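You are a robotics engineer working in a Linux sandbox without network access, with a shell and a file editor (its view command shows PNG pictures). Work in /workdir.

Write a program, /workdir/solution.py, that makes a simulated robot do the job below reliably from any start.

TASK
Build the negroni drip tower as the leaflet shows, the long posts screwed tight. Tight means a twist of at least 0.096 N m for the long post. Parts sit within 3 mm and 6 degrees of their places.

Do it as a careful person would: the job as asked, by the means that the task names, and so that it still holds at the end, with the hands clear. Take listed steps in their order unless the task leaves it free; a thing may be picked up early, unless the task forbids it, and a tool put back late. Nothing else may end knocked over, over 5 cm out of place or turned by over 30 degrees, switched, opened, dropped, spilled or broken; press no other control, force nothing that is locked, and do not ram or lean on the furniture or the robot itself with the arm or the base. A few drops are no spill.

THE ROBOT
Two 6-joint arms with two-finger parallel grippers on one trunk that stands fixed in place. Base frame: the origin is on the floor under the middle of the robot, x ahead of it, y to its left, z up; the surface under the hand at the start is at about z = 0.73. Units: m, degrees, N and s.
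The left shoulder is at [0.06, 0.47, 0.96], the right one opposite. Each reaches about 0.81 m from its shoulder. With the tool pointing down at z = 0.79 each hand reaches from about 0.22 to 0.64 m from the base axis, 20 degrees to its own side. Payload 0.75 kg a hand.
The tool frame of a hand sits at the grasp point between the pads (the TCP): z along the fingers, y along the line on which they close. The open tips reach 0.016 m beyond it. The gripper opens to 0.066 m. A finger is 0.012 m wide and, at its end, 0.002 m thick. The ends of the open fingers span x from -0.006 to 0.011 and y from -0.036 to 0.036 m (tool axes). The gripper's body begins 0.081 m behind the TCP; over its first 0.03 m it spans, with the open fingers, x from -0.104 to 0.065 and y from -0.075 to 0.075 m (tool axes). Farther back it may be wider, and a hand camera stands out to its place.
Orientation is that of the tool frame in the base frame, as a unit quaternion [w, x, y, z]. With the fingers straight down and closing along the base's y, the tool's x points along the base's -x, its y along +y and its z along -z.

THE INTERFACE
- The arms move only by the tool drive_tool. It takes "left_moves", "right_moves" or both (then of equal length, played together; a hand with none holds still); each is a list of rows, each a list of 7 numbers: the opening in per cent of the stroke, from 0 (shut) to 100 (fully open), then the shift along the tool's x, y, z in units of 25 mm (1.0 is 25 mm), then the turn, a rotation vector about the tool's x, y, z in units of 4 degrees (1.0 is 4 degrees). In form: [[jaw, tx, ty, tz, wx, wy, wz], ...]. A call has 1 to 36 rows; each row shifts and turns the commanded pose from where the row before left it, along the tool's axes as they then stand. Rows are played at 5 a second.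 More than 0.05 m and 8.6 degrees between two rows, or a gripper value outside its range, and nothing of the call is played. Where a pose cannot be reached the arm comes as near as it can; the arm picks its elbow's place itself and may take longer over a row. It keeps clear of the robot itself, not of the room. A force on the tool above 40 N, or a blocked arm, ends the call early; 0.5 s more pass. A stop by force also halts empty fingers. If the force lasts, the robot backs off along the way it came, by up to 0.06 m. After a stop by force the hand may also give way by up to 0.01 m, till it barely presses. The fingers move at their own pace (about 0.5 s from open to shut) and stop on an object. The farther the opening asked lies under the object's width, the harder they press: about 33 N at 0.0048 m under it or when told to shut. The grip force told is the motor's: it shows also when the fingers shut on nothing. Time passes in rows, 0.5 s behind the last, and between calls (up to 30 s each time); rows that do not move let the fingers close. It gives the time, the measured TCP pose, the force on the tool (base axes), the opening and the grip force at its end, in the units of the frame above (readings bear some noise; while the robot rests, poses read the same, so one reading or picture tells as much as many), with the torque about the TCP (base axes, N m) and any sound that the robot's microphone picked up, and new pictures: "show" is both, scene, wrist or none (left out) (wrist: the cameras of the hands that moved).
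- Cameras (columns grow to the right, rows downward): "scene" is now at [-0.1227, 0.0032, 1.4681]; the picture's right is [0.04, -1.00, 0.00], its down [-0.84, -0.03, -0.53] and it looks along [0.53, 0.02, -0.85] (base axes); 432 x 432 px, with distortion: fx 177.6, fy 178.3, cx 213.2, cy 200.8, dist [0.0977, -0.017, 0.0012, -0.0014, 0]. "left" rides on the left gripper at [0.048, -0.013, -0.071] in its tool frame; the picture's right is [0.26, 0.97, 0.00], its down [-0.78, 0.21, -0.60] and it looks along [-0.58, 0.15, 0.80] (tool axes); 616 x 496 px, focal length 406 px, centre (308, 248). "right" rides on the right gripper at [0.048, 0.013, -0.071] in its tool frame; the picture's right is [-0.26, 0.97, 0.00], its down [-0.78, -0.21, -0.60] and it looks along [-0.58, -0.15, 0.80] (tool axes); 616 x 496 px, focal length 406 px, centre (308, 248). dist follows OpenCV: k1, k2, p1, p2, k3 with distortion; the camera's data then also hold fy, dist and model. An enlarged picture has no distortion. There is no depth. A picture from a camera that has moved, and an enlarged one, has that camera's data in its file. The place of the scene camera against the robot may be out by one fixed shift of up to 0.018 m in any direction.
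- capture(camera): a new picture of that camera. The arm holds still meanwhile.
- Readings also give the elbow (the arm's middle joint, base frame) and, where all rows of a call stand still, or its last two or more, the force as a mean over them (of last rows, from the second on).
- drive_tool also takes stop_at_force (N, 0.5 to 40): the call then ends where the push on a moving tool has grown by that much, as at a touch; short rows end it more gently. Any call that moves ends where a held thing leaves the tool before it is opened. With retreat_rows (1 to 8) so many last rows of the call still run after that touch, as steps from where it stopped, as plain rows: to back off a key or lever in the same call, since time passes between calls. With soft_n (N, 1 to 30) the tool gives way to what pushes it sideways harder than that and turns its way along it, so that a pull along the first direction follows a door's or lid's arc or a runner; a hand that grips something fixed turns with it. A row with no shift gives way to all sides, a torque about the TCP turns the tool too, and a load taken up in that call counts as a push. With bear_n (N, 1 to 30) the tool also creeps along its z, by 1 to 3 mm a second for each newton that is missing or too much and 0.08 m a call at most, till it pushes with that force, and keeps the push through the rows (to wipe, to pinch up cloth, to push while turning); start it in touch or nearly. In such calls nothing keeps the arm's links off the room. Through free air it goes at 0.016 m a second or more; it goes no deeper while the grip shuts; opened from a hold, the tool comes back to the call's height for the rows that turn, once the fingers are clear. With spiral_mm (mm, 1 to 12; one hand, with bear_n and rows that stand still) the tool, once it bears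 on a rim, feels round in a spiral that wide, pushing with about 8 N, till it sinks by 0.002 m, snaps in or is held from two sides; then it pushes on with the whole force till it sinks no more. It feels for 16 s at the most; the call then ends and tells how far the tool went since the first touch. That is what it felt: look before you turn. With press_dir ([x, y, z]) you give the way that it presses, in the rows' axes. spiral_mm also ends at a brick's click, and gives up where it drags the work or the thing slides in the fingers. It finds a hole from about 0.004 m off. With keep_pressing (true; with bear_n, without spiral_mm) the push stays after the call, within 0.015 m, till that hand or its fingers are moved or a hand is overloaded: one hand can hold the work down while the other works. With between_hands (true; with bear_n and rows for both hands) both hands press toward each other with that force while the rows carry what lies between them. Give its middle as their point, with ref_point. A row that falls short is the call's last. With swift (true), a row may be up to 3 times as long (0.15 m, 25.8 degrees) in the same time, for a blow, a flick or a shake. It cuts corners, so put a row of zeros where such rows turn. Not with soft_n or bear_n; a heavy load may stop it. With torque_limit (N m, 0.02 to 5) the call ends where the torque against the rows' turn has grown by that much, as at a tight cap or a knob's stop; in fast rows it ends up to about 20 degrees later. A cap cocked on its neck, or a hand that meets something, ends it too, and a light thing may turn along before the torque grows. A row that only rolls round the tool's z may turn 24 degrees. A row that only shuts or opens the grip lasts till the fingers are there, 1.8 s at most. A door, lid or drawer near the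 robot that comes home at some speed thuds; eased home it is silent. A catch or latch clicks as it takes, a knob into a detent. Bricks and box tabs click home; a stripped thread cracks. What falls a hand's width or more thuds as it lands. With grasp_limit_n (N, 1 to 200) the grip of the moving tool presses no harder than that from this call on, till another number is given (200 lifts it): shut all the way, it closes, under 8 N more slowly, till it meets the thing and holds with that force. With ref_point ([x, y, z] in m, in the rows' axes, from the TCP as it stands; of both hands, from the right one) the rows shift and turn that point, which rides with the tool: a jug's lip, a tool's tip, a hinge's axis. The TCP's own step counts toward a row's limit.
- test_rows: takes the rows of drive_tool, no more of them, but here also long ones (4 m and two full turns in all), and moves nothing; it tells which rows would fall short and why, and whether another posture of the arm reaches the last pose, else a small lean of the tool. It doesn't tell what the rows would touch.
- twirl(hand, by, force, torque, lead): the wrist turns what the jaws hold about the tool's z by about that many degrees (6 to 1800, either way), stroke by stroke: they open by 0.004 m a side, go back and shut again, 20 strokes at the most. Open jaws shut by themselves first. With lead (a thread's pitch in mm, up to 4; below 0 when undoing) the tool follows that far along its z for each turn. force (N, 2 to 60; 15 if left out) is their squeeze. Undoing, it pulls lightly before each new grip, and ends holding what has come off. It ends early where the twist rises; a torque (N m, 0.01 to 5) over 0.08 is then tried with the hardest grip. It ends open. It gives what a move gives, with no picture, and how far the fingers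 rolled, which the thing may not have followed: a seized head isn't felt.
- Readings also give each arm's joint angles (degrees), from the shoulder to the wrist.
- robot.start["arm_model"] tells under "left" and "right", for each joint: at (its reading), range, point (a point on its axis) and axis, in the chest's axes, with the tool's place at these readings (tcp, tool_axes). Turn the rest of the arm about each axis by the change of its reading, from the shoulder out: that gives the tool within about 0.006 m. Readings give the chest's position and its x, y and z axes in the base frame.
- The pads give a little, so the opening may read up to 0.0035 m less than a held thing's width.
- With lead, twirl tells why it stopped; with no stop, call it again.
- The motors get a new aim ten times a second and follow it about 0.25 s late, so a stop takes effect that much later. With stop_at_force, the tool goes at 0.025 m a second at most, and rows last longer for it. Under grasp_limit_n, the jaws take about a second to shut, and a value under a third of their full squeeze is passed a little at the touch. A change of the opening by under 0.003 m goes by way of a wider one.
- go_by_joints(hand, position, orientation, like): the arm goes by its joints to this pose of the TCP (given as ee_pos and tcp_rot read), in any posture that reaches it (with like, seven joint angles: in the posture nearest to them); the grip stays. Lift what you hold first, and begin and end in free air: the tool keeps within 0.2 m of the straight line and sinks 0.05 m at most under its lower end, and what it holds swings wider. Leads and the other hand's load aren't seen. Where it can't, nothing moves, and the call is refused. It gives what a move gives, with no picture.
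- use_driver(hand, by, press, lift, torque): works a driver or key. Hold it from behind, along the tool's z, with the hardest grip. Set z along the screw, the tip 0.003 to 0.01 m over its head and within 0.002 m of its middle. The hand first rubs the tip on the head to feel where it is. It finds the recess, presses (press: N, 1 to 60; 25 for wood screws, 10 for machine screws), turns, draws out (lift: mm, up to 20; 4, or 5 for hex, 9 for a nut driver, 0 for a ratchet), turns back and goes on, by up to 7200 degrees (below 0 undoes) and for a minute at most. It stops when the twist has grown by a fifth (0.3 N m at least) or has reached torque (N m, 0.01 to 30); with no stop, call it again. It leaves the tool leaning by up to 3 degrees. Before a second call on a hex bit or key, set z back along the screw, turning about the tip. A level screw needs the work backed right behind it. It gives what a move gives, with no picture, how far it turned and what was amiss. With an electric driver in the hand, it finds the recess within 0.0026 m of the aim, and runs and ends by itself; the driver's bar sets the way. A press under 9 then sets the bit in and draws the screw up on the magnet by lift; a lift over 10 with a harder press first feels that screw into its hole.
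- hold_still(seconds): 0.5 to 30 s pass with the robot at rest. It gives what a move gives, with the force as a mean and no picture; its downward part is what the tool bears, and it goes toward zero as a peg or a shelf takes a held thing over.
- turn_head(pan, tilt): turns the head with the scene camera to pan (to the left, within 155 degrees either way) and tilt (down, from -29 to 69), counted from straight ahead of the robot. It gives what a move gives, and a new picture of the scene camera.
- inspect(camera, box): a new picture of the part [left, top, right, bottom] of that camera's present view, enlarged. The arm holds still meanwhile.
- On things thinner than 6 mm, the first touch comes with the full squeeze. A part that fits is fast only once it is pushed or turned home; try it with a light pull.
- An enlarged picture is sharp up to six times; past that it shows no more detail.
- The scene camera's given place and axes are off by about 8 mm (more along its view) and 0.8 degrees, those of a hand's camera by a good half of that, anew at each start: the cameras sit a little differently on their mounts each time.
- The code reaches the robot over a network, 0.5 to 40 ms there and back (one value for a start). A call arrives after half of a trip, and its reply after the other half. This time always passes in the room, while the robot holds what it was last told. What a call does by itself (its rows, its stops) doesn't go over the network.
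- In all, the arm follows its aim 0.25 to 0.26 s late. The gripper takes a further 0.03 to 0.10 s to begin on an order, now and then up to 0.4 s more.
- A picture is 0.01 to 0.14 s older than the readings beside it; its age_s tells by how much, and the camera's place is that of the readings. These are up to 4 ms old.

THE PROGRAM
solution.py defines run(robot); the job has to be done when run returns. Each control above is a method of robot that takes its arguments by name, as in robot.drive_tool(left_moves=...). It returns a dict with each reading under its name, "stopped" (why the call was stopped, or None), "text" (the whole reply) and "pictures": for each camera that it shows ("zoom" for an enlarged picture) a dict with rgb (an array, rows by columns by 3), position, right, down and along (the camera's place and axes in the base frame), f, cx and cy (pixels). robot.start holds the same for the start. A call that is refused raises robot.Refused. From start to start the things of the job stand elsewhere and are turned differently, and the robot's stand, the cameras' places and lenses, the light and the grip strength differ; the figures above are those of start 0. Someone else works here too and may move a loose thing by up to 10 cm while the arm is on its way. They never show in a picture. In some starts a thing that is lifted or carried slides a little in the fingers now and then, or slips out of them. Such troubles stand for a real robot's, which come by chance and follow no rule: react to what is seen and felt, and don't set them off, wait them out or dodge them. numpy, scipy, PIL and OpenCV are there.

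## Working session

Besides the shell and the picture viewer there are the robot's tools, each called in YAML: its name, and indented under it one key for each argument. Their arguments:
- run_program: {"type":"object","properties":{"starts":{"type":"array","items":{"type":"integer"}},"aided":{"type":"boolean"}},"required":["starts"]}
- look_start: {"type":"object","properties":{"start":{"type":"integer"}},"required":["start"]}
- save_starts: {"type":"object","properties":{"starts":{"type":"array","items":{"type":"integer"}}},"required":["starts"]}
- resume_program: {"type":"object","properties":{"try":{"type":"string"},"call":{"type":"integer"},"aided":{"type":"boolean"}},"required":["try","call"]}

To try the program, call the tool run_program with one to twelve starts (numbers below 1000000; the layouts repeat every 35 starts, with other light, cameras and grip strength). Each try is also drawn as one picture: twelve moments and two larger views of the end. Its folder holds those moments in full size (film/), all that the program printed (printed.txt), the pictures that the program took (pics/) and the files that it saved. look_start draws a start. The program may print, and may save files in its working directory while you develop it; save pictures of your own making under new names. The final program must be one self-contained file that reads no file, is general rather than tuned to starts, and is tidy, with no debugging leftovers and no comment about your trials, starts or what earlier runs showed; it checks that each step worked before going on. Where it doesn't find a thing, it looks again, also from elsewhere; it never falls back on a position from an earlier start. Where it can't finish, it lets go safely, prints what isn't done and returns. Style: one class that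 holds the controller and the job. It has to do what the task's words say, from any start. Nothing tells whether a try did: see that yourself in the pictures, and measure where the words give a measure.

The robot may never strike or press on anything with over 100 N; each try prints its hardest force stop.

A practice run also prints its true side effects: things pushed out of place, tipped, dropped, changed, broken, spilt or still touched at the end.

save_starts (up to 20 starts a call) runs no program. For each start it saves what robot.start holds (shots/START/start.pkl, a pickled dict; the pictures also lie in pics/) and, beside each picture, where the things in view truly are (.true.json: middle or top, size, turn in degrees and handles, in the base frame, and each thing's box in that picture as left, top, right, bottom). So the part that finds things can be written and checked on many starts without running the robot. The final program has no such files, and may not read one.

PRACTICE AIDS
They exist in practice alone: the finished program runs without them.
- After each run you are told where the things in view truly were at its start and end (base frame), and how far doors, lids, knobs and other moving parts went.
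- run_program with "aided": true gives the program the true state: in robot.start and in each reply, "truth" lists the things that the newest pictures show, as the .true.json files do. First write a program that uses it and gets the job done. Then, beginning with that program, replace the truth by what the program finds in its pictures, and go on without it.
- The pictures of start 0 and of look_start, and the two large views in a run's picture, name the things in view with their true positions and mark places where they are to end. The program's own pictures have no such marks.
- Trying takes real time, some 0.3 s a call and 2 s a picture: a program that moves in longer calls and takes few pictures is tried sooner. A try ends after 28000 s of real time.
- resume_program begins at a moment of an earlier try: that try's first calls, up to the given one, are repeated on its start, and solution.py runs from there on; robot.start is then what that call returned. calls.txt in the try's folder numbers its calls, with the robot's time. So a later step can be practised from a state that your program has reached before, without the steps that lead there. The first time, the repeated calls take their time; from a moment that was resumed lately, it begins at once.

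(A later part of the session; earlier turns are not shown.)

```bash
cd /workdir && cat src/c_motion.py
```

```text
    # ------------------------------------------------------------ moving the arms

    def joints_at(self, hand, tool):
        """The joint readings at which the tool truly has this pose."""
        arm = self.arms[hand]
        plain = inverse(self.stand_error(hand)) @ tool @ inverse(nudge(self.mean[arm.jitter]))
        return joints_for(hand, plain) - self.mean[arm.offsets]

    def lag(self, hand, q):
        arm = self.arms[hand]
        return (joint_lag(q) + arm.bias)[arm.way, range(6)]

    def lose_command(self, hand):
        """After the robot has moved a hand by itself, its command is only roughly known."""
        arm = self.arms[hand]
        arm.exact, arm.command = False, links(hand, arm.q - self.lag(hand, arm.q))[-1]

    def renew_command(self, hand):
        """Makes the command known exactly again, without much of a move."""
        arm = self.arms[hand]
        command = links(hand, arm.q - self.lag(hand, arm.q))[-1]
        self.take(self.robot.go_by_joints(
            hand=hand, position=list(command[:3, 3] / 1000), like=list(np.insert(arm.q / DEG, 2, 0)),
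            orientation=list(np.roll(Rotation.from_matrix(command[:3, :3]).as_quat(), 1))))
        arm.exact, arm.command = True, command

    def drive(self, hand, commands, **options):
        """Plays commanded poses as rows. Gives the hand camera's view where one was asked for."""
        arm, views = self.arms[hand], {}
        for first in range(0, len(commands), 36):
            rows = []
            for command in commands[first:first + 36]:
                step = inverse(arm.command) @ command
                rotation = Rotation.from_matrix(step[:3, :3]).as_rotvec()
                rows.append([100 * arm.jaw / OPEN, *step[:3, 3] / 25, *rotation / (4 * DEG)])
                arm.command = command
            reply = self.robot.drive_tool(**{hand + "_moves": np.array(rows).tolist()}, **options)
            views = self.take(reply)
            if reply["stopped"]:
                self.lose_command(hand)
                if "torque grew" not in reply["stopped"]:
                    raise Failure(f"the {hand} arm was stopped: {reply['stopped']}")
        return views.get(hand)

    def follow(self, hand, path, free=True):
        """Takes the joints through these readings, one a row, leading each joint by its friction."""
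        arm = self.arms[hand]
        start, turned_at, commands = arm.q, arm.q.copy(), []
        for k, q in enumerate(path):
            ahead = path[min(k + 2, len(path) - 1)] - turned_at
            arm.way = np.where(np.abs(ahead) > 0.07 * DEG, ahead > 0, arm.way)
            turned_at = np.where(arm.way, np.maximum(turned_at, q), np.minimum(turned_at, q))
            command = links(hand, q - self.lag(hand, q))[-1]
            last = commands[-1] if commands else arm.command
            count = int(max(norm(command[:3, 3] - last[:3, 3]) / 48, norm(rotation_between(last, command)) / 0.145)) + 1
            commands += [between(last, command, (n + 1) / count) for n in range(count)]
        self.fade(arm.jitter, JITTER, np.exp(-norm(path[-1] - start) / 0.4))
        self.drive(hand, commands + commands[-1:])
        if free:
            error = arm.q - path[-1]
            sliding = (np.abs(arm.q - start) > 0.15 * DEG) | (error * (2 * arm.way - 1) > 0)
            arm.bias[arm.way, range(6)] += np.where(sliding, 0.6, 0.4) * np.clip(error, -0.6 * DEG, 0.6 * DEG)
            arm.bias = np.clip(arm.bias, -0.8 * DEG, 0.8 * DEG)

    def line(self, hand, start, end, pace):
        """Joint readings along a straight line between two true poses, a pace apart."""
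        count = int(max(norm(end[:3, 3] - start[:3, 3]) / pace, norm(rotation_between(start, end)) / (0.006 * pace))) + 1
        return [self.joints_at(hand, between(start, end, (k + 1) / count)) for k in range(count)]

    def slide(self, hand, tool, pace=10.0, free=True):
        """Moves the tool in a straight line to a true pose."""
        path = self.line(hand, self.where(hand), tool, pace)
        if min(joint_room(q) for q in path) < -7 * DEG:
            raise Failure(f"the {hand} arm cannot reach")
        self.follow(hand, path, free)

    def settle(self, hand, tool, point=(0, 0, 0), tolerance=0.6, tries=4):
        """Corrects the pose till a point that rides with the tool is in its place."""
        for _ in range(tries):
            now = self.where(hand)
            error = (apply(tool, point) - apply(now, point)) * (1, 1, 0.5)
            if norm(error) < tolerance and norm(rotation_between(now, tool)) < 0.8 * DEG:
                return
            self.follow(hand, [self.joints_at(hand, tool)])

    def set_jaw(self, hand, opening):
        arm = self.arms[hand]
        arm.jaw = min(opening, OPEN)
        self.drive(hand, [arm.command] * 3)

    def hand_view(self, hand):
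        return self.drive(hand, [self.arms[hand].command], show="wrist")

    # ------------------------------------------------------------ keeping clear

    def surroundings(self, hand, but=(), parked=False):
        """Point clouds of all that this arm could hit."""
        clouds = [cloud(apply(self.where(name), self.things[name].shape.points)) for name in self.known(but)
                  if self.things[name].parent != hand]
        clouds += [cloud(stroke((PLATE_FRONT, y, PLATE_TOP), (PLATE_FRONT, y + 200, PLATE_TOP), 6)[0])
                   for y in range(-600, 600, 200)]
        for body, frame in self.bodies(OTHER[hand], PARKED if parked else None):
            corners, parts = apply(frame, body.points), np.linspace(0, 1, 9)[:, None]
            clouds.append(cloud(np.vstack([a + parts * (b - a) for a, b in itertools.combinations(corners, 2)])))
        return surround(clouds)

    def gaps(self, hand, q, jaw, around, load=(), ease=3.0):
        """Distances from the arm's bodies and its load to the table and to things near. Fingers may come closer."""
        bodies = self.bodies(hand, q, jaw)
        bodies += [(body, bodies[2][1] @ frame) for body, frame in load]
        result = []
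        for k, (body, frame) in enumerate(bodies):
            x, _, z = apply(frame, body.points).T
            over_table = np.minimum(z - TABLE, np.maximum(z - PLATE_TOP, x - PLATE_FRONT)).min()
            result += [gap + ease * (k < 2) for gap in (over_table, *body_gaps(body, frame, around))]
        return np.array(result)

    def grasp_of(self, name):
        """The pose of a held thing in its hand."""
        thing = self.things[name]
        return thing.frame @ nudge(self.mean[thing.index])

    def load(self, hand):
        """The body that a hand holds, if any, with its pose in the hand."""
        name = self.arms[hand].held
        return [(self.things[name].shape.body, self.grasp_of(name))] if name else []

    def route(self, hand, goal, margin):
        """Joint readings to pass through, on straight joint moves, to get to the goal clear of everything."""
        arm, around, load = self.arms[hand], self.surroundings(hand), self.load(hand)
        jaw = arm.gap if arm.held else max(arm.gap, arm.jaw)
        ends = [(links(hand, q)[-1][:3, 3], self.gaps(hand, q, jaw, around, load).min()) for q in (arm.q, goal)]

        def clear(a, b):
            count = int(np.abs(b - a) @ LEVERS / 14) + 1
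            for k in self.random.permutation(count):
                q = a + (b - a) * (k + 1) / count
                position = links(hand, q)[-1][:3, 3]
                needed = min(margin, *(gap - 1.5 + 0.25 * max(norm(position - end) - 30, 0) for end, gap in ends))
                if position[0] < 130 or self.gaps(hand, q, jaw, around, load).min() < needed:
                    return False
            return True

        def shortened(path):
            far = next(k for k in range(len(path) - 1, 0, -1) if k == 1 or clear(path[0], path[k]))
            return [path[far]] + (shortened(path[far:]) if far < len(path) - 1 else [])

        def ways_out(q):
            tool, paths = self.locate_tool(hand, q)[0], [[q]]
            for frame in (shift(z=35) @ tool, shift(z=90) @ tool, tool @ shift(z=-BACK)):
                via = self.joints_at(hand, frame)
                paths += [[q, via]] * bool(joint_room(via) > 0 and np.abs(via - q).max() < 1 and clear(q, via))
            for path, height in itertools.product(paths[:], np.array([7, 15, 26]) * DEG):
                via = np.clip(path[-1] + height * np.array([0, -1.3, 0.6, 0, 0.5, 0]), JOINT_LOW, JOINT_HIGH)
                paths += [path + [via]] * clear(path[-1], via)
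            return paths

        if clear(arm.q, goal):
            return [goal]
        trees = ways_out(arm.q), ways_out(goal)
        pairs = [(np.abs(np.diff(first + last[::-1], axis=0)).sum(0) @ LEVERS, first, last)
                 for first, last in itertools.product(*trees)]
        for _, first, last in sorted(pairs, key=lambda pair: pair[0]):
            if clear(first[-1], last[-1]):
                return shortened(first + last[::-1])
        for attempt in range(900):
            own, other = trees[attempt % 2], trees[1 - attempt % 2]
            branch = own[self.random.integers(len(own))]
            step = self.random.normal((0, -10, 8, 0, 2, 0), (12, 10, 14, 8, 10, 15)) * DEG
            via = branch[-1] + self.random.uniform(0.2, 1.2) * (step + self.random.uniform(0, 0.4) * (other[0][0] - branch[-1]))
            via = np.clip(via, JOINT_LOW, JOINT_HIGH)
            if clear(branch[-1], via):
                own.append(branch + [via])
                nearest = min(other, key=lambda path: np.abs(path[-1] - via) @ LEVERS)
                if clear(via, nearest[-1]):
                    path = own[-1] + nearest[::-1]
                    return shortened(path[::-1] if attempt % 2 else path)
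        raise Failure(f"no free way for the {hand} arm")

    def travel(self, hand, goal, margin=22.0):
        """Moves the arm through free air to these joint readings."""
        arm, path = self.arms[hand], []
        if not arm.exact:
            self.renew_command(hand)
        start = arm.q
        for via in self.route(hand, goal, margin):
            count = int(max(np.abs(via - start) @ LEVERS / 38, np.abs(via - start).max() / (5.5 * DEG))) + 2
            parts = np.linspace(0, 1, count + 1)[1:]
            path += [start + (via - start) * (part - np.sin(2 * np.pi * part) / 18) for part in parts] + [via]
            start = via
        self.follow(hand, path)

    def park(self, hand):
        if np.abs(self.arms[hand].q - PARKED).max() > 4 * DEG:
            self.travel(hand, PARKED)
```

```bash
cd /workdir && cat src/d_hands.py
```

```text
    # ------------------------------------------------------------ planning grasps

    def grasps(self, name, start, width, lowest, top):
        """Yields a cost, a key shared by grasps that differ only by a turn about the thing's axis, and a tool pose.

        A thing that is far from both arms gets a finer choice, and under a lying one the fingertips stay off the table.
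        """
        thing, lying = self.things[name], tilt_of(start) > 15 * DEG
        far = min(from_shoulder(hand, start[:3, 3])[0] for hand in SIDE) > 670
        if thing.shape.round:
            turns = np.arange(0, 360, 7.5 if far else 15) * DEG + lying * np.arctan2(start[2, 1], start[2, 0])
            keys = [(tilt, 0, 0, 0) for tilt in (0, 10, 20, 30, 40, 50, 60, 75, 90, 105, 120)]
            bands = (99, 12, 8.5) if far else (12,)
            keys += [(tilt, 0, max(top - lowest - band, 0), 0) for band in bands
                     for tilt in (range(28, 66, 3) if far else (35, 45, 55)) if band == 99 or top - lowest > band + 1]
        else:
            turns = (0, np.pi)
            variants = [(0, 0, 0), (-22, 0, 0), (22, 0, 0), (0, 5, 0), (0, 3, -5), (0, 3, 5), (0, 3, -10), (0, 3, 10)]
            keys = [(tilt, *variant) for tilt in (0, 10, 20, 30, 40) for variant in variants]
        keys = sorted({(way * tilt, *variant) for tilt, *variant in keys for way in (-1, 1)})
        for key in keys:
            tilt, along, higher, lean = key
            cos, corner = max(np.cos(tilt * DEG), 0), 5 * abs(np.sin(tilt * DEG))
            floor = lowest + higher
            depth = np.clip((top - 2 - floor - corner) / max(cos, 0.6), 4, 12 if cos > 0.5 else 7)
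            if lying:
                depth = min(depth, max(4.0, (width / 2 - 3 - 5.5 * cos) / max(corner / 5, 0.1)))
            height = min(floor + depth * cos + corner, top - 1) if cos > 0.4 else (floor + top) / 2
            pad = shift(0 if thing.kind == "long post" else -PAD_X, 0, depth - PAD_TIP)
            cost = (tilt / 28) ** 2 + (tilt > 0) + abs(along) / 12 + min(higher, 5) + abs(lean) / 2
            for angle in turns:
                knob_hidden = 1 + np.cos(angle) + 6 * np.sin(angle) ** 4 if name == "valve" else 0
                yield (cost + knob_hidden, key, turn(2, angle) @ shift(along, 0, height) @ turn(1, np.pi + tilt * DEG)
                       @ turn(0, lean * DEG) @ pad)

    def strain(self, hand, tool, rise):
        """How awkward it is to work at this tool pose, lift from it and draw back; with the joint readings."""
        readings = []
        for frame in (tool, shift(z=rise) @ tool, tool @ shift(z=-BACK)):
            readings.append(self.joints_at(hand, frame))
            if joint_room(readings[-1]) < -2 * DEG or np.abs(readings[-1] - readings[0]).max() > 50 * DEG:
                return np.inf, None
        q = readings[0] / DEG
        tight = max(0, 22 - min(joint_room(reading) for reading in readings) / DEG)
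        return (tight / 11) ** 2 + (max(0, 60 - q[2]) / 20) ** 2 + (q[3] / 50) ** 2 + (q[5] / 130) ** 2, readings

    def crowding(self, hand, readings, jaw, around):
        gaps = [self.gaps(hand, q, jaw, around) for q in readings]
        if min(gap.min() for gap in gaps) < 4:
            return np.inf
        return sum((np.maximum(16 - gap, 0) ** 2 / 70 + np.maximum(7 - gap, 0) ** 2 / 2).sum() for gap in gaps)

    def plan_place(self, hand, width, grasp, goal, around):
        """The cost of the easiest of a goal's poses for a thing held so, and that pose."""
        options = [(*self.strain(hand, frame @ grasp, goal.depth + HOVER), frame) for frame in goal.frames]
        best = np.inf, None
        for cost, readings, frame in sorted(options, key=lambda option: option[0]):
            if cost >= best[0]:
                break
            cost += self.crowding(hand, readings, opening_for(width), around)
            if cost < best[0]:
                best = cost, frame
        return best

    def plan_move(self, name, start, goal):
        """The best hand and grasp to take a thing from a pose to a goal; None where there is none."""
        form = self.things[name].shape
        own = surround([cloud(form.points)])
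        options, best, placings = [], None, {}
        for grip in form.grips:
            for hand, (cost, key, grasp) in itertools.product(SIDE, self.grasps(name, start, *grip)):
                tool = start @ grasp
                if abs(tool[2, 1]) < 0.35 and tool[2, 2] < -0.2:
                    strain, readings = self.strain(hand, tool, LIFT)
                    options.append((cost + strain + 10 * abs(tool[2, 1]), hand, grip[0], key, grasp, readings))
        around = {hand: self.surroundings(hand, but=[name], parked=True) for hand in SIDE}
        for cost, hand, width, key, grasp, readings in sorted(options, key=lambda option: option[0]):
            if cost >= (best.cost if best else np.inf):
                break
            if (hand, width, key) not in placings or len(goal.frames) <= 2:
                free = min(body_gaps(body, grasp, own)[0] for body in HAND) >= 4
                placings[hand, width, key] = self.plan_place(hand, width, grasp, goal, around[hand])[0] if free else np.inf
            cost += placings[hand, width, key]
            if cost < (best.cost if best else np.inf):
                cost += self.crowding(hand, readings, opening_for(width), around[hand])
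                if cost < (best.cost if best else np.inf):
                    best = Record(cost=cost, hand=hand, grasp=grasp, width=width)
        return best

    # ------------------------------------------------------------ looking

    def study(self, view, names):
        """Fits these things to a view, and then the others that it shows. Gives the support of all."""
        support = self.observe(view, names)
        return self.observe(view, self.known(but=names)) | support

    def refit(self, view, names, loosen, good, gain):
        """Fits things as they were and, unless that fit is good, again with their pose loosened.

        Keeps the second fit only where it is better by the gain. Gives the support, and whether they have moved.
        """
        def mean_of(support):
            return np.mean([value for value in support.values() if value is not None] or [good])

        before, steady = self.saved(), self.observe(view, names)
        if mean_of(steady) >= good:
            return steady, False
        after = self.saved()
        self.restore(before)
        loosen()
        moved = self.observe(view, names)
        if any(moved.values()) and mean_of(moved) > max(mean_of(steady) + gain, 0.42):
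            return moved, True
        self.restore(after)
        return steady, False

    def check_grip(self, view, name):
        """Fits a held thing. Gives whether it has slid in the fingers."""
        def loosen():
            self.put(name, self.grasp_of(name), SLID, self.things[name].parent, pivot=(PAD_X, 0, 8))

        return self.refit(view, [name], loosen, good=0.93, gain=0.07)[1]

    def tower(self):
        return [name for name, thing in self.things.items() if "base" in (name, thing.parent)]

    def check_tower(self, view):
        """Fits the tower, which may have crept a little or been pushed. Gives the support of its parts."""
        self.doubt("base", CREPT)
        support = self.refit(view, self.tower(), lambda: self.doubt("base", PUSHED), good=0.7, gain=0.12)[0]
        if max((value for value in support.values() if value is not None), default=1.0) < 0.35:
            self.miss("base")
        return support

    def viewpoints(self, hand, point, distances, count):
        """Yields joint readings at which the hand's camera looks at a point, with the camera's place."""
        bearing = from_shoulder(hand, point)[1]
        for sideways, outward, roll in self.random.normal((0, -10, 0), (22, 25, 75), (count, 3)) * DEG:
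            aim = turn(2, bearing) @ turn(0, sideways) @ turn(1, np.pi - outward) @ turn(2, roll) @ CAMERA_ON_HAND[hand]
            camera = pose(aim[:3, :3], point) @ turn(0, 9 * DEG) @ shift(z=-self.random.uniform(*distances)) @ turn(0, -9 * DEG)
            q = self.joints_at(hand, camera @ inverse(CAMERA_ON_HAND[hand]))
            if joint_room(q) > 4 * DEG and abs(q[3]) < 70 * DEG and unit(camera[:3, 3] - point)[2] > 0.45:
                yield q, camera[:3, 3]

    def free_views(self, options, margin):
        """Yields those of the options (merit, hand, joint readings, ...) where the arm has room, the best first."""
        around = {hand: self.surroundings(hand, parked=True) for hand in SIDE}
        for option in sorted(options, key=lambda option: -option[0]):
            hand, q = option[1:3]
            if links(hand, q)[-1][0, 3] > 170 and self.gaps(hand, q, OPEN, around[hand]).min() > margin + 10:
                yield option

    def visit(self, options, margin):
        """Goes to the best free one of the options and gives the view from there."""
        for _, hand, q in self.free_views(options, margin):
            self.park(OTHER[hand])
            self.arms[hand].jaw = OPEN
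            self.travel(hand, q, margin)
            return self.hand_view(hand)
        raise Failure("there is no free place to look from")

    def look_at(self, points, merit, name=None, distance=210):
        """A view of some points of a thing, from about this distance. The merit rates the direction to the camera."""
        centre = points.mean(0)
        options = [(merit(unit(eye - centre)) - np.abs(q - self.arms[hand].q).max() / 15 - farther / 100, hand, q, eye)
                   for hand in SIDE for farther, count in ((0, 900), (60, 300), (120, 300))
                   for q, eye in self.viewpoints(hand, centre, distance + farther + np.array([-28, 30]), count)]
        view = self.visit([(rating - 2 * self.screened(eye, points, name)[1].mean(), hand, q)
                           for rating, hand, q, eye in itertools.islice(self.free_views(options, 28), 150)], 28)
        self.observe(view, self.boards(), least=0.6)
        return view

    def boards(self):
        return [name for name in self.known(but=["leaflet"]) if not self.things[name].shape.round]

    def calibrate(self, hand):
        """Looks at the boards from the places that tell most about the errors of the arm and its camera."""
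        for _ in range(7):
            options = []
            for name in set(self.boards()) - {"shelf rest"}:
                frame, change = self.locate(name)
                centre = frame @ shift(z=self.things[name].shape.height)
                for q, _ in self.viewpoints(hand, centre[:3, 3], (200, 340), 300 if name == "base" else 120):
                    rows = adjoint(inverse(centre)) @ (change - self.locate_camera(hand, q)[1])
                    rows /= np.array([0.4 * DEG] * 3 + [0.7] * 3)[:, None]
                    gain = np.linalg.slogdet(np.eye(6) + rows @ self.covariance @ rows.T)[1]
                    options.append((gain - np.abs(q - self.arms[hand].q).max() / 3 + (name == "base"), hand, q))
            self.study(self.visit(options, 55), self.boards())

    # ------------------------------------------------------------ picking and placing

    def look_before(self, hand, name):
        """Makes sure, from close by, that a thing is still there, unless it has just been found again at this very place."""
        thing = self.things[name]
        found_again = any(norm((hint - self.where(name))[:3, 3]) < 6 for hint in thing.hints[:1])
        self.doubt(name, [0, 0, 0 if thing.shape.round else 0.5 * DEG, 1.5, 1.5, 0])
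        support = self.study(self.hand_view(hand), [name])[name]
        if support is not None and support < (0.3 if thing.shape.glass else 0.42) and not found_again:
            self.miss(name)

    def pick(self, name, plan):
        """Looks at a thing from close by, grips it and lifts it."""
        hand, grasp, arm = plan.hand, plan.grasp, self.arms[plan.hand]
        self.park(OTHER[hand])
        arm.width, arm.jaw = plan.width, opening_for(plan.width)
        self.travel(hand, self.joints_at(hand, self.where(name) @ grasp @ shift(z=-BACK)))
        self.look_before(hand, name)
        tool = self.where(name) @ grasp
        self.slide(hand, tool @ shift(z=-0.6 * BACK))
        self.slide(hand, tool, pace=8)
        self.settle(hand, tool, tolerance=0.9, tries=3)
        self.grip(name, hand)
        self.slide(hand, shift(z=LIFT) @ self.where(hand), pace=7, free=False)

    def grip(self, name, hand):
        """Shuts the fingers on a thing, which they centre and more or less square between them."""
        arm, thing = self.arms[hand], self.things[name]
        self.set_jaw(hand, 0)
        if not -5 < arm.gap - arm.width < 2.5:
            self.set_jaw(hand, opening_for(arm.width))
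            self.miss(name)
        frame, across = inverse(self.where(hand)) @ self.where(name), np.array([0.0, 1.0, 0.0])
        pad = apply(inverse(frame), (PAD_X, 0, 8))
        touch = pad * ((0, 0, 1) if thing.shape.round else (1, 0, 1))
        side = unit(frame[1, :3] * (1, 1, 0)) if thing.shape.round else across * np.sign(frame[1, 1])
        squaring = np.cross(frame[:3, :3] @ side, across)
        squared = nudge([*squaring, 0, 0, 0]) @ frame
        squared[:3, 3] += apply(frame, touch) * (1, 0, 1) - apply(squared, touch)
        thing.hints = [self.where(name)]
        self.put(name, squared, np.add(IN_HAND, [*0.6 * np.abs(squaring), 0, 0, 0]), hand, pivot=(PAD_X, 0, 8))
        if name == "valve":
            spin = thing.index[2]
            self.covariance[spin, spin] += (4 * DEG) ** 2
        arm.held = name

    def release(self, hand, parent, frame):
        """Opens the fingers and draws the hand back. The thing is taken to rest in its parent at this pose."""
        arm, name = self.arms[hand], self.arms[hand].held
        self.put(name, frame, [0.4 * DEG, 0.4 * DEG, 0, 0.6, 0.6, 0.4], parent)
        arm.held = None
        self.set_jaw(hand, opening_for(arm.width))
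        self.slide(hand, self.where(hand) @ shift(z=-BACK), pace=8, free=False)

    def tool_for(self, name, frame):
        """The tool pose that brings a held thing to this pose."""
        return frame @ inverse(self.grasp_of(name))

    def carry_low(self, name, frame):
        """Keeps a held thing near the table on its way to the foot of the tower, so that it could not fall far."""
        hand, form = self.things[name].parent, self.things[name].shape
        around, away = self.surroundings(hand), (self.where(name) - frame)[:3, 3] * (1, 1, 0)
        for height, distance, swing in itertools.product((40, 65), (110, 140, 170), (0, -25, 25)):
            via = shift(*apply(turn(2, swing * DEG), distance * unit(away))) @ frame
            via[2, 3] += TABLE + height - apply(via, form.points)[:, 2].min()
            q = self.joints_at(hand, self.tool_for(name, via))
            if norm(away) > distance + 50 and frame[2, 3] > via[2, 3] + 30 and joint_room(q) > 0:
                if self.gaps(hand, q, self.arms[hand].gap, around, self.load(hand)).min() > 24:
                    return self.travel(hand, q, margin=18)

    def hover(self, name, goal):
        """Carries a held thing to just above its goal. Gives the pose it is to get, within the goal's parent."""
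        hand = self.things[name].parent
        self.check_grip(self.hand_view(hand), name)
        frame = self.plan_place(hand, self.arms[hand].width, inverse(self.grasp_of(name)), goal, self.surroundings(hand))[1]
        if frame is None:
            raise Failure(f"the {name} cannot be set down as it is held")
        seat = inverse(self.where(goal.parent)) @ frame
        self.things[name].hints.append(frame)
        if goal.parent:
            self.carry_low(name, frame)
        self.travel(hand, self.joints_at(hand, shift(z=goal.depth + HOVER) @ self.tool_for(name, frame)))
        return seat

    def lower(self, name, goal, seat, aside, swing):
        """Lines a held thing up over its seat by sight and lets it down. Gives how much too high it stays.

        While it enters, it is swung to and fro about its axis, so that it slides down the chamfers.
        """
        hand = self.things[name].parent

        def tool(height, angle=0.0):
            return self.tool_for(name, shift(*aside, height) @ self.where(goal.parent) @ seat @ turn(2, angle))

        for height in (13, 7) if goal.parent else (13,):
            view = self.hand_view(hand)
            slid = self.check_grip(view, name)
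            if goal.parent:
                self.check_tower(view)
            if slid:
                self.slide(hand, tool(goal.depth + 18), pace=5)
            self.slide(hand, tool(goal.depth + height), pace=5)
        for height in (5, 4, 3.5, 3) if goal.parent else ():
            if height < 5 and norm(self.offset(name, goal, seat)[:2] - aside) < 0.6:
                break
            self.follow(hand, [self.joints_at(hand, tool(goal.depth + height))])
        height = self.offset(name, goal, seat)[2]
        for _ in range(5):
            entering = height > goal.depth - 5 and goal.parent
            end = max(goal.depth - 7, -3) if entering else -3
            rows = 16 if entering and swing else int((height - end) / 3) + 1
            path = [tool(height + (end - height) * k / rows, bool(entering) * swing * np.sin(k * np.pi / 4))
                    for k in range(1, rows + 1)]
            self.follow(hand, [self.joints_at(hand, frame) for frame in path], free=False)
            self.check_grip(self.hand_view(hand), name)
            last, (*aside, height) = height, self.offset(name, goal, seat)
            if height < 1.8 or height > last - 1 or not goal.parent:
                break
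        return height

    def offset(self, name, goal, seat):
        return (self.where(name) - self.where(goal.parent) @ seat)[:3, 3]
```

```bash
cd /workdir && cat src/e_survey.py
```

```text
    # ------------------------------------------------------------ finding things

    def enlarge(self, middle):
        """An enlarged picture of the scene camera about a sight line, given by its slopes to the right and down."""
        lens, square = self.scene.lens, np.dot(middle, middle)
        k1, k2 = lens["dist"][:2]
        pixel = np.array(middle) * (1 + k1 * square + k2 * square ** 2) * lens["f"] + (lens["cx"], lens["cy"])
        reach = int(TILE * (1 + 2 * k1 * square) * lens["f"]) + 1
        pixel = np.clip(pixel, reach, np.array(lens["rgb"].shape[1::-1]) - reach).astype(int)
        return self.robot.inspect(camera="scene", box=np.r_[pixel - reach, pixel + reach].tolist())["pictures"]["zoom"]

    def panorama(self):
        """A sharp view of the whole table, put together from enlarged pictures of the scene camera."""
        for hand in SIDE:
            self.park(hand)
        self.scene.lens = self.robot.turn_head(pan=0, tilt=50)["pictures"]["scene"]
        self.view_of("scene", self.scene.lens)
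        extent = project(Record(f=1.0, centre=0.0), self.scene.given, WORKSPACE)
        low, high, f = extent.min(0), extent.max(0), 950.0
        size = tuple(((high - low) * f).astype(int))
        total, weights = np.zeros((size[1], size[0], 3), np.float32), np.full((size[1], size[0], 1), 1e-20, np.float32)
        middles = [np.linspace(a + TILE, b - TILE, int(np.ceil((b - a - 2 * TILE) / (1.8 * TILE))) + 1)
                   for a, b in zip(low, high)]
        for middle in itertools.product(*middles):
            tile = self.enlarge(middle)
            scale = f / tile["f"]
            warp = np.c_[scale * np.eye(2), -low * f - scale * (np.array([tile["cx"], tile["cy"]]) - 0.5)]
            window = np.outer(*(np.bartlett(count) ** 4 for count in tile["rgb"].shape[:2]))
            weight = cv2.warpAffine(window.astype(np.float32), warp, size)[..., None]
            total += weight * cv2.warpAffine(tile["rgb"], warp, size, flags=cv2.INTER_CUBIC, borderMode=cv2.BORDER_REPLICATE)
            weights += weight
        rgb = np.round(total / weights).astype(np.uint8)
        return Record(camera="scene", rgb=rgb, image=colours(rgb), f=f, centre=-low * f)

    def over_table(self, points):
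        """How far points lie inside the edge of the table, as far as the scene camera shows it."""
        camera = self.locate_camera("scene")[0]
        rays = self.table_rays @ camera[:3, :3].T
        corners = camera[:3, 3] + rays * (TABLE - camera[2, 3]) / np.minimum(rays[:, 2:], -1e-3)
        sides = ConvexHull(corners[:, :2]).equations
        return -(points[..., :2] @ sides[:, :2].T + sides[:, 2]).max(-1)

    def sort_colours(self, view):
        """Gives a view its material maps, less what the known things explain."""
        view.materials = material_maps(view.image)
        if view.camera == "scene":
            contours = cv2.findContours(cv2.erode((view.materials["table"] > 0.9).astype(np.uint8), np.ones((5, 5))),
                                        cv2.RETR_EXTERNAL, cv2.CHAIN_APPROX_SIMPLE)[0]
            large = np.vstack([contour for contour in contours if cv2.contourArea(contour) > 5000])
            corners = cv2.approxPolyDP(cv2.convexHull(large), 2, True)[:, 0]
            self.table_rays = np.c_[(corners - view.centre) / view.f, np.ones(len(corners))]
            table = cv2.fillConvexPoly(np.zeros(view.image.shape[:2], np.float32), corners, 1)
            for material in ("paper", "steel", "china", "glass"):
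                view.materials[material] *= table
        view.unexplained = {material: suited.copy() for material, suited in view.materials.items()}
        for name in self.known(but=["shelf rest"]):
            if self.in_view(view, name):
                self.explain(view, name)

    def explain(self, view, name):
        """Wipes a found thing out of the maps, so that no search starts within it."""
        form = self.things[name].shape
        pixels = project(view, self.locate_camera(view.camera)[0], apply(self.where(name), form.body.points))
        outline = cv2.convexHull(np.clip(pixels, -9999, 9999).astype(np.int32))
        region = cv2.dilate(cv2.fillConvexPoly(np.zeros(view.image.shape[:2], np.uint8), outline, 1), np.ones((5, 5))) > 0
        its_own = region & (cv2.dilate(view.materials[form.material], np.ones((3, 3))) > 0.5)
        for material, suited in view.unexplained.items():
            if material == form.material or {material, form.material} <= {"dark wood", "copper", "brass", "steel"}:
                suited[region] = 0
            elif "glass" not in (material, form.material):
                suited[its_own] = 0

    def floors(self, name):
        """The heights on which a thing may rest, each with the board that bears it. Only a stray one is sought on boards."""
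        if not self.things[name].hints:
            return [(TABLE + RAIL * (name in SHELVES), None)]
        return [(TABLE, None)] + [(self.where(board)[2, 3] + self.things[board].shape.height, board) for board in self.boards()]

    def within(self, board, points):
        """Whether points lie over or under a board."""
        corners, local = self.things[board].shape.body.points, apply(inverse(self.where(board)), points)
        return (np.abs(local[..., :2]) < corners.max(0)[:2] + 4).all(-1)

    def seeds(self, view, form, suited, level, floor, board):
        """Places on a floor over which, at this level, the picture suits a shape's material."""
        camera = self.locate_camera(view.camera)[0]
        xs, ys = np.meshgrid(np.arange(160, 880, 3.0), np.arange(-720, 600, 3.0))
        points = np.stack([xs, ys, 0 * xs + floor + level], axis=-1)
        seen = sample(np.pad(suited, 1), project(view, camera, points) + 1) * ((points - camera[:3, 3]) @ camera[:3, 2] > 30)
        seen *= self.within(board, points) if board else (self.over_table(points) > 0) | (xs < 230)
        screens = [(PLATE, np.eye(4))] + [(SHAPES[name].body, self.where(name)) for name in self.known() if name == "leaflet"]
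        for body, frame in screens + (self.bodies(view.camera)[:2] if view.camera in SIDE else []):
            back, some = inverse(frame), seen > 0
            seen[some] *= ~behind(body, apply(back, camera[:3, 3]), apply(back, points[some]), 6.0)
        much, result = cv2.GaussianBlur(seen, (0, 0), min(form.radius / 7, 20)), []
        while len(result) < (3 if board else 6) * (1 + form.glass) and much.max() > 0.1:
            row, column = np.unravel_index(much.argmax(), much.shape)
            result.append(points[row, column] * (1, 1, 0) + floor * UP)
            cv2.circle(much, (int(column), int(row)), int(form.radius / (3 if form.round and not form.glass else 4) + 3), 0, -1)
        return result

    def sweep(self, view, name, seed, suited, rests):
        """Tries a thing in each resting pose all round a place. Gives the best score and pose."""
        thing, camera = self.things[name], self.locate_camera(view.camera)[0]
        form, scale = thing.shape, view.f / norm(seed - camera[:3, 3])
        reach = 0.4 * form.radius + 9
        steps = np.linspace(-reach, reach, 31)
        offsets = np.array([(x, y) for x in steps for y in steps if np.hypot(x, y) <= reach], np.float32)
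        middle, margin = project(view, camera, seed + form.centre * UP), 1.35 * scale * (reach + form.radius)
        low = np.maximum(middle - margin, 0).astype(int)
        high = np.minimum(middle + margin, view.image.shape[1::-1]).astype(int)
        if (high - low).min() < 12:
            return 0.0, None
        crop = np.s_[low[1]:high[1], low[0]:high[0]]
        maps = edge_maps(view.image[crop], min(scale, CLOSE_UP), 3 if form.glass else 1)
        field = np.pad(spread(maps, max(1.0, 0.9 * scale * (steps[1] - steps[0]))), ((0, 0), (1, 1), (1, 1)))
        material = np.pad(suited[crop], 1)

        def pixels_of(points):
            pixels = [project(view, camera, points + step) for step in (0, (1, 0, 0), (0, 1, 0))]
            at = pixels[0] - low + 1.5 + np.tensordot(offsets, np.array(pixels[1:]) - pixels[0], 1)
            at = np.clip(at, 0, high - low + 1).astype(int)
            return at[..., 1], at[..., 0]

        best = 0.0, None
        for rest in rests:
            thing.frame = shift(*seed) @ rest
            colour = np.ones(1) if form.glass else material[pixels_of(apply(thing.frame, form.inside))].mean(1)
            outline = self.outline(view, name, occlusion=form.round) if colour.max() > 0.3 else None
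            if outline and len(outline.points) >= (60 if form.glass else 15):
                planes = map_index(self.trace(view, outline).normals, outline.looks)
                edges = field[(planes, *pixels_of(apply(thing.frame, outline.points)))].mean(1)
                scores = 2 * edges * (0.6 + 0.4 * outline.share) * np.minimum(colour / (0.7 if form.round else 0.9), 1)
                if scores.max() > best[0]:
                    best = scores.max(), shift(*offsets[scores.argmax()]) @ thing.frame
        return best

    def nearness(self, name, frame, others):
        """The distance from a thing at this pose to the nearest of the others; below 0 where they overlap."""
        points, result = apply(frame, self.things[name].shape.points), 99.0
        for other in others:
            body, local = self.things[other].shape.body, apply(inverse(self.where(other)), points)
            result = min(result, (local @ body.planes[:, :3].T + body.planes[:, 3]).max(1).min())
        return result

    def could_rest(self, name, frame):
        """Whether a thing at this pose is borne by something, leans only where it touches, and is not sunk in a board."""
        form, others = self.things[name].shape, self.known(but=[name])
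        points, sunk = apply(frame, form.points), 0.0
        for board in set(self.boards()) - {name}:
            for piece in self.things[board].shape.pieces:
                sunk += np.mean(distance_to(piece, apply(inverse(self.where(board) @ piece.frame), points)) < -3)
        steady = any(abs(tilt_of(frame) - tilt) < 9 * DEG for tilt in (0, *form.leanings)) and points[:, 2].min() < TABLE + 8
        return sunk < 0.25 and (steady or self.nearness(name, frame, others) < 6)

    def known(self, but=()):
        return [name for name, thing in self.things.items() if not thing.lost and name not in but]

    def lose(self, name):
        """Takes a thing as lost. Where it was last is the first place to look."""
        thing = self.things[name]
        thing.hints = [self.where(name), *thing.hints[:2]]
        self.put(name, self.where(name), np.zeros(6))
        thing.lost = True

    def miss(self, name):
        self.lose(name)
        raise Failure(f"the {name} is not where it was")

    def accept(self, view, name, frame):
        """Takes a thing as found. Where it touches another, it may lean on it or stand on it."""
        form, hints = self.things[name].shape, self.things[name].hints
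        if not form.round and hints and frame[:3, 0] @ hints[0][:3, 0] < 0:
            frame = frame @ turn(2, np.pi)
        propped = (form.round or name in SHELVES and hints) and self.nearness(name, frame, self.known()) < 3
        lying = 10 * DEG < tilt_of(frame) < 170 * DEG
        lean = (5 if propped or lying else 0.2) * DEG
        spin = 8 * DEG if lying or not form.round or name == "valve" else 0
        self.put(name, frame, [lean, lean, spin, 30, 30, 9 if propped else 2 if lying else 0.2])
        self.observe(view, [name], least=0, most=2.5 + form.radius / 40)
        if name in ("chamber", "reservoir") and lying:
            self.tell_ends(view, name)
        self.explain(view, name)

    def tell_ends(self, view, name):
        """Turns a lying glass end for end where need be: from the side, its shoulder is darker than its mouth."""
        frame, camera = self.where(name), self.locate_camera(view.camera)[0]
        mouth, shoulder = self.things[name].shape.pieces[0].rims[:2]
        eye = apply(inverse(frame), camera[:3, 3]) - UP * (mouth[1] + shoulder[1]) / 2

        def darkness(radius, height, _):
            points = ring(radius, height, 2)[0]
            points = points[points @ unit(eye * (1, 1, 0)) > 10] + np.arange(-5, 5.1, 0.5)[:, None, None] * UP
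            across = sample(view.image[..., 0], project(view, camera, apply(frame, points)))
            return np.median(np.median(across, axis=0) - across.min(0))

        if view.camera in SIDE and abs(unit(eye)[2]) < 0.26 and darkness(*mouth) > 1.3 * darkness(*shoulder):
            self.put(name, frame @ shift(z=mouth[1] + shoulder[1]) @ turn(0, np.pi), [2 * DEG] * 3 + [2] * 3)
            self.observe(view, [name], least=0)

    def candidates(self, view, name, wanted, near):
        """Scores and poses for a lost thing: near a given pose, else where it has been and anywhere in the view."""
        thing, form = self.things[name], self.things[name].shape
        yaws = {"leaflet": range(-126, -54, 3), "long block": range(0, 360, 3), "rack": range(0, 360, 3),
                "valve": range(0, 360, 10)}.get(name, [0] if form.round else range(0, 180, 3))
        suited = np.maximum(view.materials[form.material], 0.0 if near is None else 0.5)
        hints, finds = thing.hints if near is None else [near], []
        middles = [apply(hint, form.centre) for hint in hints]
        self.forget(thing.index, np.zeros(6))

        def places(level):
            for floor, board in self.floors(name):
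                colour = view.materials[form.material] if board else view.unexplained[form.material]
                seeds = [middle * (1, 1, 0) + floor * UP for middle in middles if not board or self.within(board, middle)]
                if near is None or thing.hints:
                    seeds += [seed for seed in self.seeds(view, form, colour, level, floor, board)
                              if near is None or 10 < norm(seed[:2] - middles[0][:2]) < 60]
                yield from ((seed, colour if near is None else suited) for seed in seeds)

        def attempt(places, rests, weight):
            for place in places:
                score, frame = self.sweep(view, name, *place, rests)
                least = 0.27 if (form.glass or name == "leaflet") and view.camera == "scene" else 0.38
                if score > least and (not thing.hints or self.could_rest(name, frame)):
                    finds.append((score, 1.0 if tilt_of(frame) < 0.2 else weight, frame))
            return sum(score > 0.8 for score, _, _ in finds) >= wanted

        def tilted(tilts, step):
            return [resting(form, tilt, yaw * DEG) for tilt in tilts for yaw in range(0, 360, step if tilt < 3 else 360)]

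        weight = 0.85 if name in TIPPY or thing.hints else 0.55
        for hint, middle in zip(hints, middles):
            foot = middle * (1, 1, 0) + UP * apply(hint, form.points)[:, 2].min()
            spins = yaws if form.round else range(-12, 13, 3)
            attempt([(foot, suited)], [shift(*-foot) @ hint @ turn(2, spin * DEG) for spin in spins], weight)
        if not attempt(places(form.level), [resting(form, 0, yaw * DEG) for yaw in yaws], weight) and form.round:
            lying = list(places(min(form.level, form.pieces[0].profile[:, 0].max())))
            if not attempt(lying, tilted(form.leanings, 12), weight) and thing.hints and view.camera in SIDE:
                attempt([place for place in lying if self.nearness(name, shift(*place[0]), self.known()) < form.radius],
                        tilted(np.arange(18, 170, 18) * DEG, 20), 0.75)
        return [(score * weight, form, frame) for score, weight, frame in finds]

    def find(self, view, names, near=None):
        """Looks for those of these things that are lost, and accepts the clearest finds first."""
        lost, finds = [name for name in names if self.things[name].lost], []
        for name in lost:
            twins = [other for other in lost if self.things[other].kind == self.things[name].kind]
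            if name == twins[0] or self.things[name].hints:
                finds += self.candidates(view, name, len(twins), near)
        for score, form, frame in sorted(finds, key=lambda entry: -entry[0]):
            name = next((name for name in lost if self.things[name].lost and self.things[name].shape is form), None)
            rivals = [other for other in self.known() if other in lost or self.things[other].shape is form
                      or self.things[other].shape.glass and form.glass
                      or self.things[other].shape.round and self.things[other].parent is None]
            if name and self.nearness(name, frame, rivals) > -7:
                self.accept(view, name, frame)

    def unload_rack(self, view):
        """From here on the rack and its four posts count as things of their own."""
        rack = self.things["rack"]
        rack.kind, rack.shape = "rack", SHAPES["rack"]
        for name, (x, z) in RACKED.items():
            self.put(name, self.where("rack") @ shift(x, 0, z), [0.3 * DEG, 0.3 * DEG, 0, 2, 2, 0.2])
        for name, support in self.observe(view, [*RACKED, "rack"], least=0.5).items():
            if name in RACKED and support is not None and support < 0.5:
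                self.lose(name)
        self.sort_colours(view)

    def find_all(self, view):
        """Looks for everything that is lost in one view, from the large things to the small."""
        for names in (["leaflet"], ["base", "pale shelf", "long block"], ["rack"]):
            self.find(view, names)
        if self.things["rack"].kind == "full rack" and not self.things["rack"].lost:
            self.unload_rack(view)
        for names in (["dark shelf", "small block"], [*RACKED],
                      ["spreader", "basket", "lid", "funnel", "valve", "finial 1", "finial 2"],
                      ["flask", "chamber", "reservoir"]):
            self.find(view, names)
        if self.things["shelf rest"].lost and not any(self.things[name].lost for name in SHELVES):
            dark, pale = (self.where(name) for name in SHELVES)
            middle = (dark[:3, 3] + pale[:3, 3]) / 2 - RAIL * UP
            self.put("shelf rest", pose(dark[:3, :3], middle), [0, 0, 2 * DEG, 8, 8, 0.2])
            self.observe(view, ["shelf rest"], most=4)

    def examine(self, name):
        """Finds a loose part afresh from close by, till two views agree on its pose. Else it is lost again."""
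        thing, form, last_way = self.things[name], self.things[name].shape, -UP
        for _ in range(4):
            before = self.where(name)
            lying = tilt_of(before) > 70 * DEG
            best_angle = np.pi / 2 if lying else (40 if form.glass else 20 if name == "valve" else 30) * DEG

            def merit(way):
                return 0.3 * way[2] - abs(np.arccos(way @ before[:3, 2]) - best_angle) - max(0, 0.35 - norm(way - last_way))

            view = self.look_at(apply(before, form.inside[:12]), merit, name)
            last_way = unit(self.locate_camera(view.camera)[0][:3, 3] - before[:3, 3])
            thing.lost = True
            self.sort_colours(view)
            self.find(view, [name], near=before)
            if thing.lost:
                return
            change = inverse(before) @ self.where(name)
            knob_stays = name != "valve" or abs(yaw_of(change)) < 12 * DEG
            if norm(apply(change, form.centre) - form.centre) < 5 and tilt_of(change) < 8 * DEG and knob_stays:
                return

    def find_label(self):
        """Finds out which of the base's long sides bears the brass label."""
        contrast = {}
        for side in (-1, 1):
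            points = apply(self.where("base"), [(x, 60 * side, z) for x in range(-60, 61, 3) for z in (10, 13, 16)])
            way = self.where("base")[:3, :3] @ unit(np.array([0, side, 1.0]))
            view = self.look_at(points, lambda toward: -norm(toward - way), "base")
            camera, along = self.locate_camera(view.camera)[0], np.abs(np.repeat(range(-60, 61, 3), 3))
            seen = ~np.any(self.hidden(view, camera[:3, 3], points, "base"), axis=0)
            yellow = sample(view.image[..., 2] - view.image[..., 1], project(view, camera, points)[None])[0]
            middle, ends = yellow[seen & (along <= 30)], yellow[seen & (along > 41)]
            contrast[side] = np.median(middle) - np.median(ends) if min(len(middle), len(ends)) > 8 else 0.22
            if contrast[side] > 0.35:
                break
        self.label_side = max(contrast, key=contrast.get)

    def missing(self):
        return [name for name in ("base", *SEATS) if self.things[name].lost]

    def scan(self, count):
        """Searches with the hands' cameras from so many places, first where the lost things were last."""
        hints = [hint[:3, 3] for name in self.missing() for hint in self.things[name].hints[:1]]
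        places = [np.array([x, y, TABLE + 30]) for x in (250, 450, 620) for y in range(-510, 600, 170)]
        places.sort(key=lambda place: min([norm(place - hint) for hint in hints], default=place[0]))
        for place in (hints + places)[:count]:
            lost = self.missing()
            if not lost:
                return
            view = self.look_at(place[None], lambda way: -abs(way[2] - 0.85), distance=290)
            self.sort_colours(view)
            self.find_all(view)
            self.examine_all(lost)

    def examine_all(self, names):
        for name in sorted(names, key=lambda name: self.where(name)[1, 3]):
            thing = self.things[name]
            racked = name in RACKED and tilt_of(self.where(name)) < 3 * DEG and self.nearness(name, self.where(name), ["rack"]) < 3
            if not thing.lost and (thing.shape.round or name in SHELVES and thing.hints) and not racked:
                self.examine(name)

    def survey(self):
        """Checks that all loose things are where they were, and searches ever more widely for those that are not."""
        for count in (2, 8, 24):
            view = self.panorama()
            for name in self.known(but=FIXTURES):
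                thing = self.things[name]
                if thing.parent is None and self.outline(view, name).share > 0.6:
                    if (self.observe(view, [name], least=0.9)[name] or 0.0) < (0.2 if thing.shape.glass else 0.4):
                        self.lose(name)
            self.sort_colours(view)
            for _ in range(2):
                lost = self.missing()
                self.find_all(view)
                if not self.calibrated and not self.things["base"].lost:
                    for hand in SIDE:
                        self.calibrate(hand)
                    self.calibrated = True
                self.examine_all(lost)
            self.scan(count)
            if not self.missing():
                return
        raise Failure("not found: " + ", ".join(self.missing()))
```

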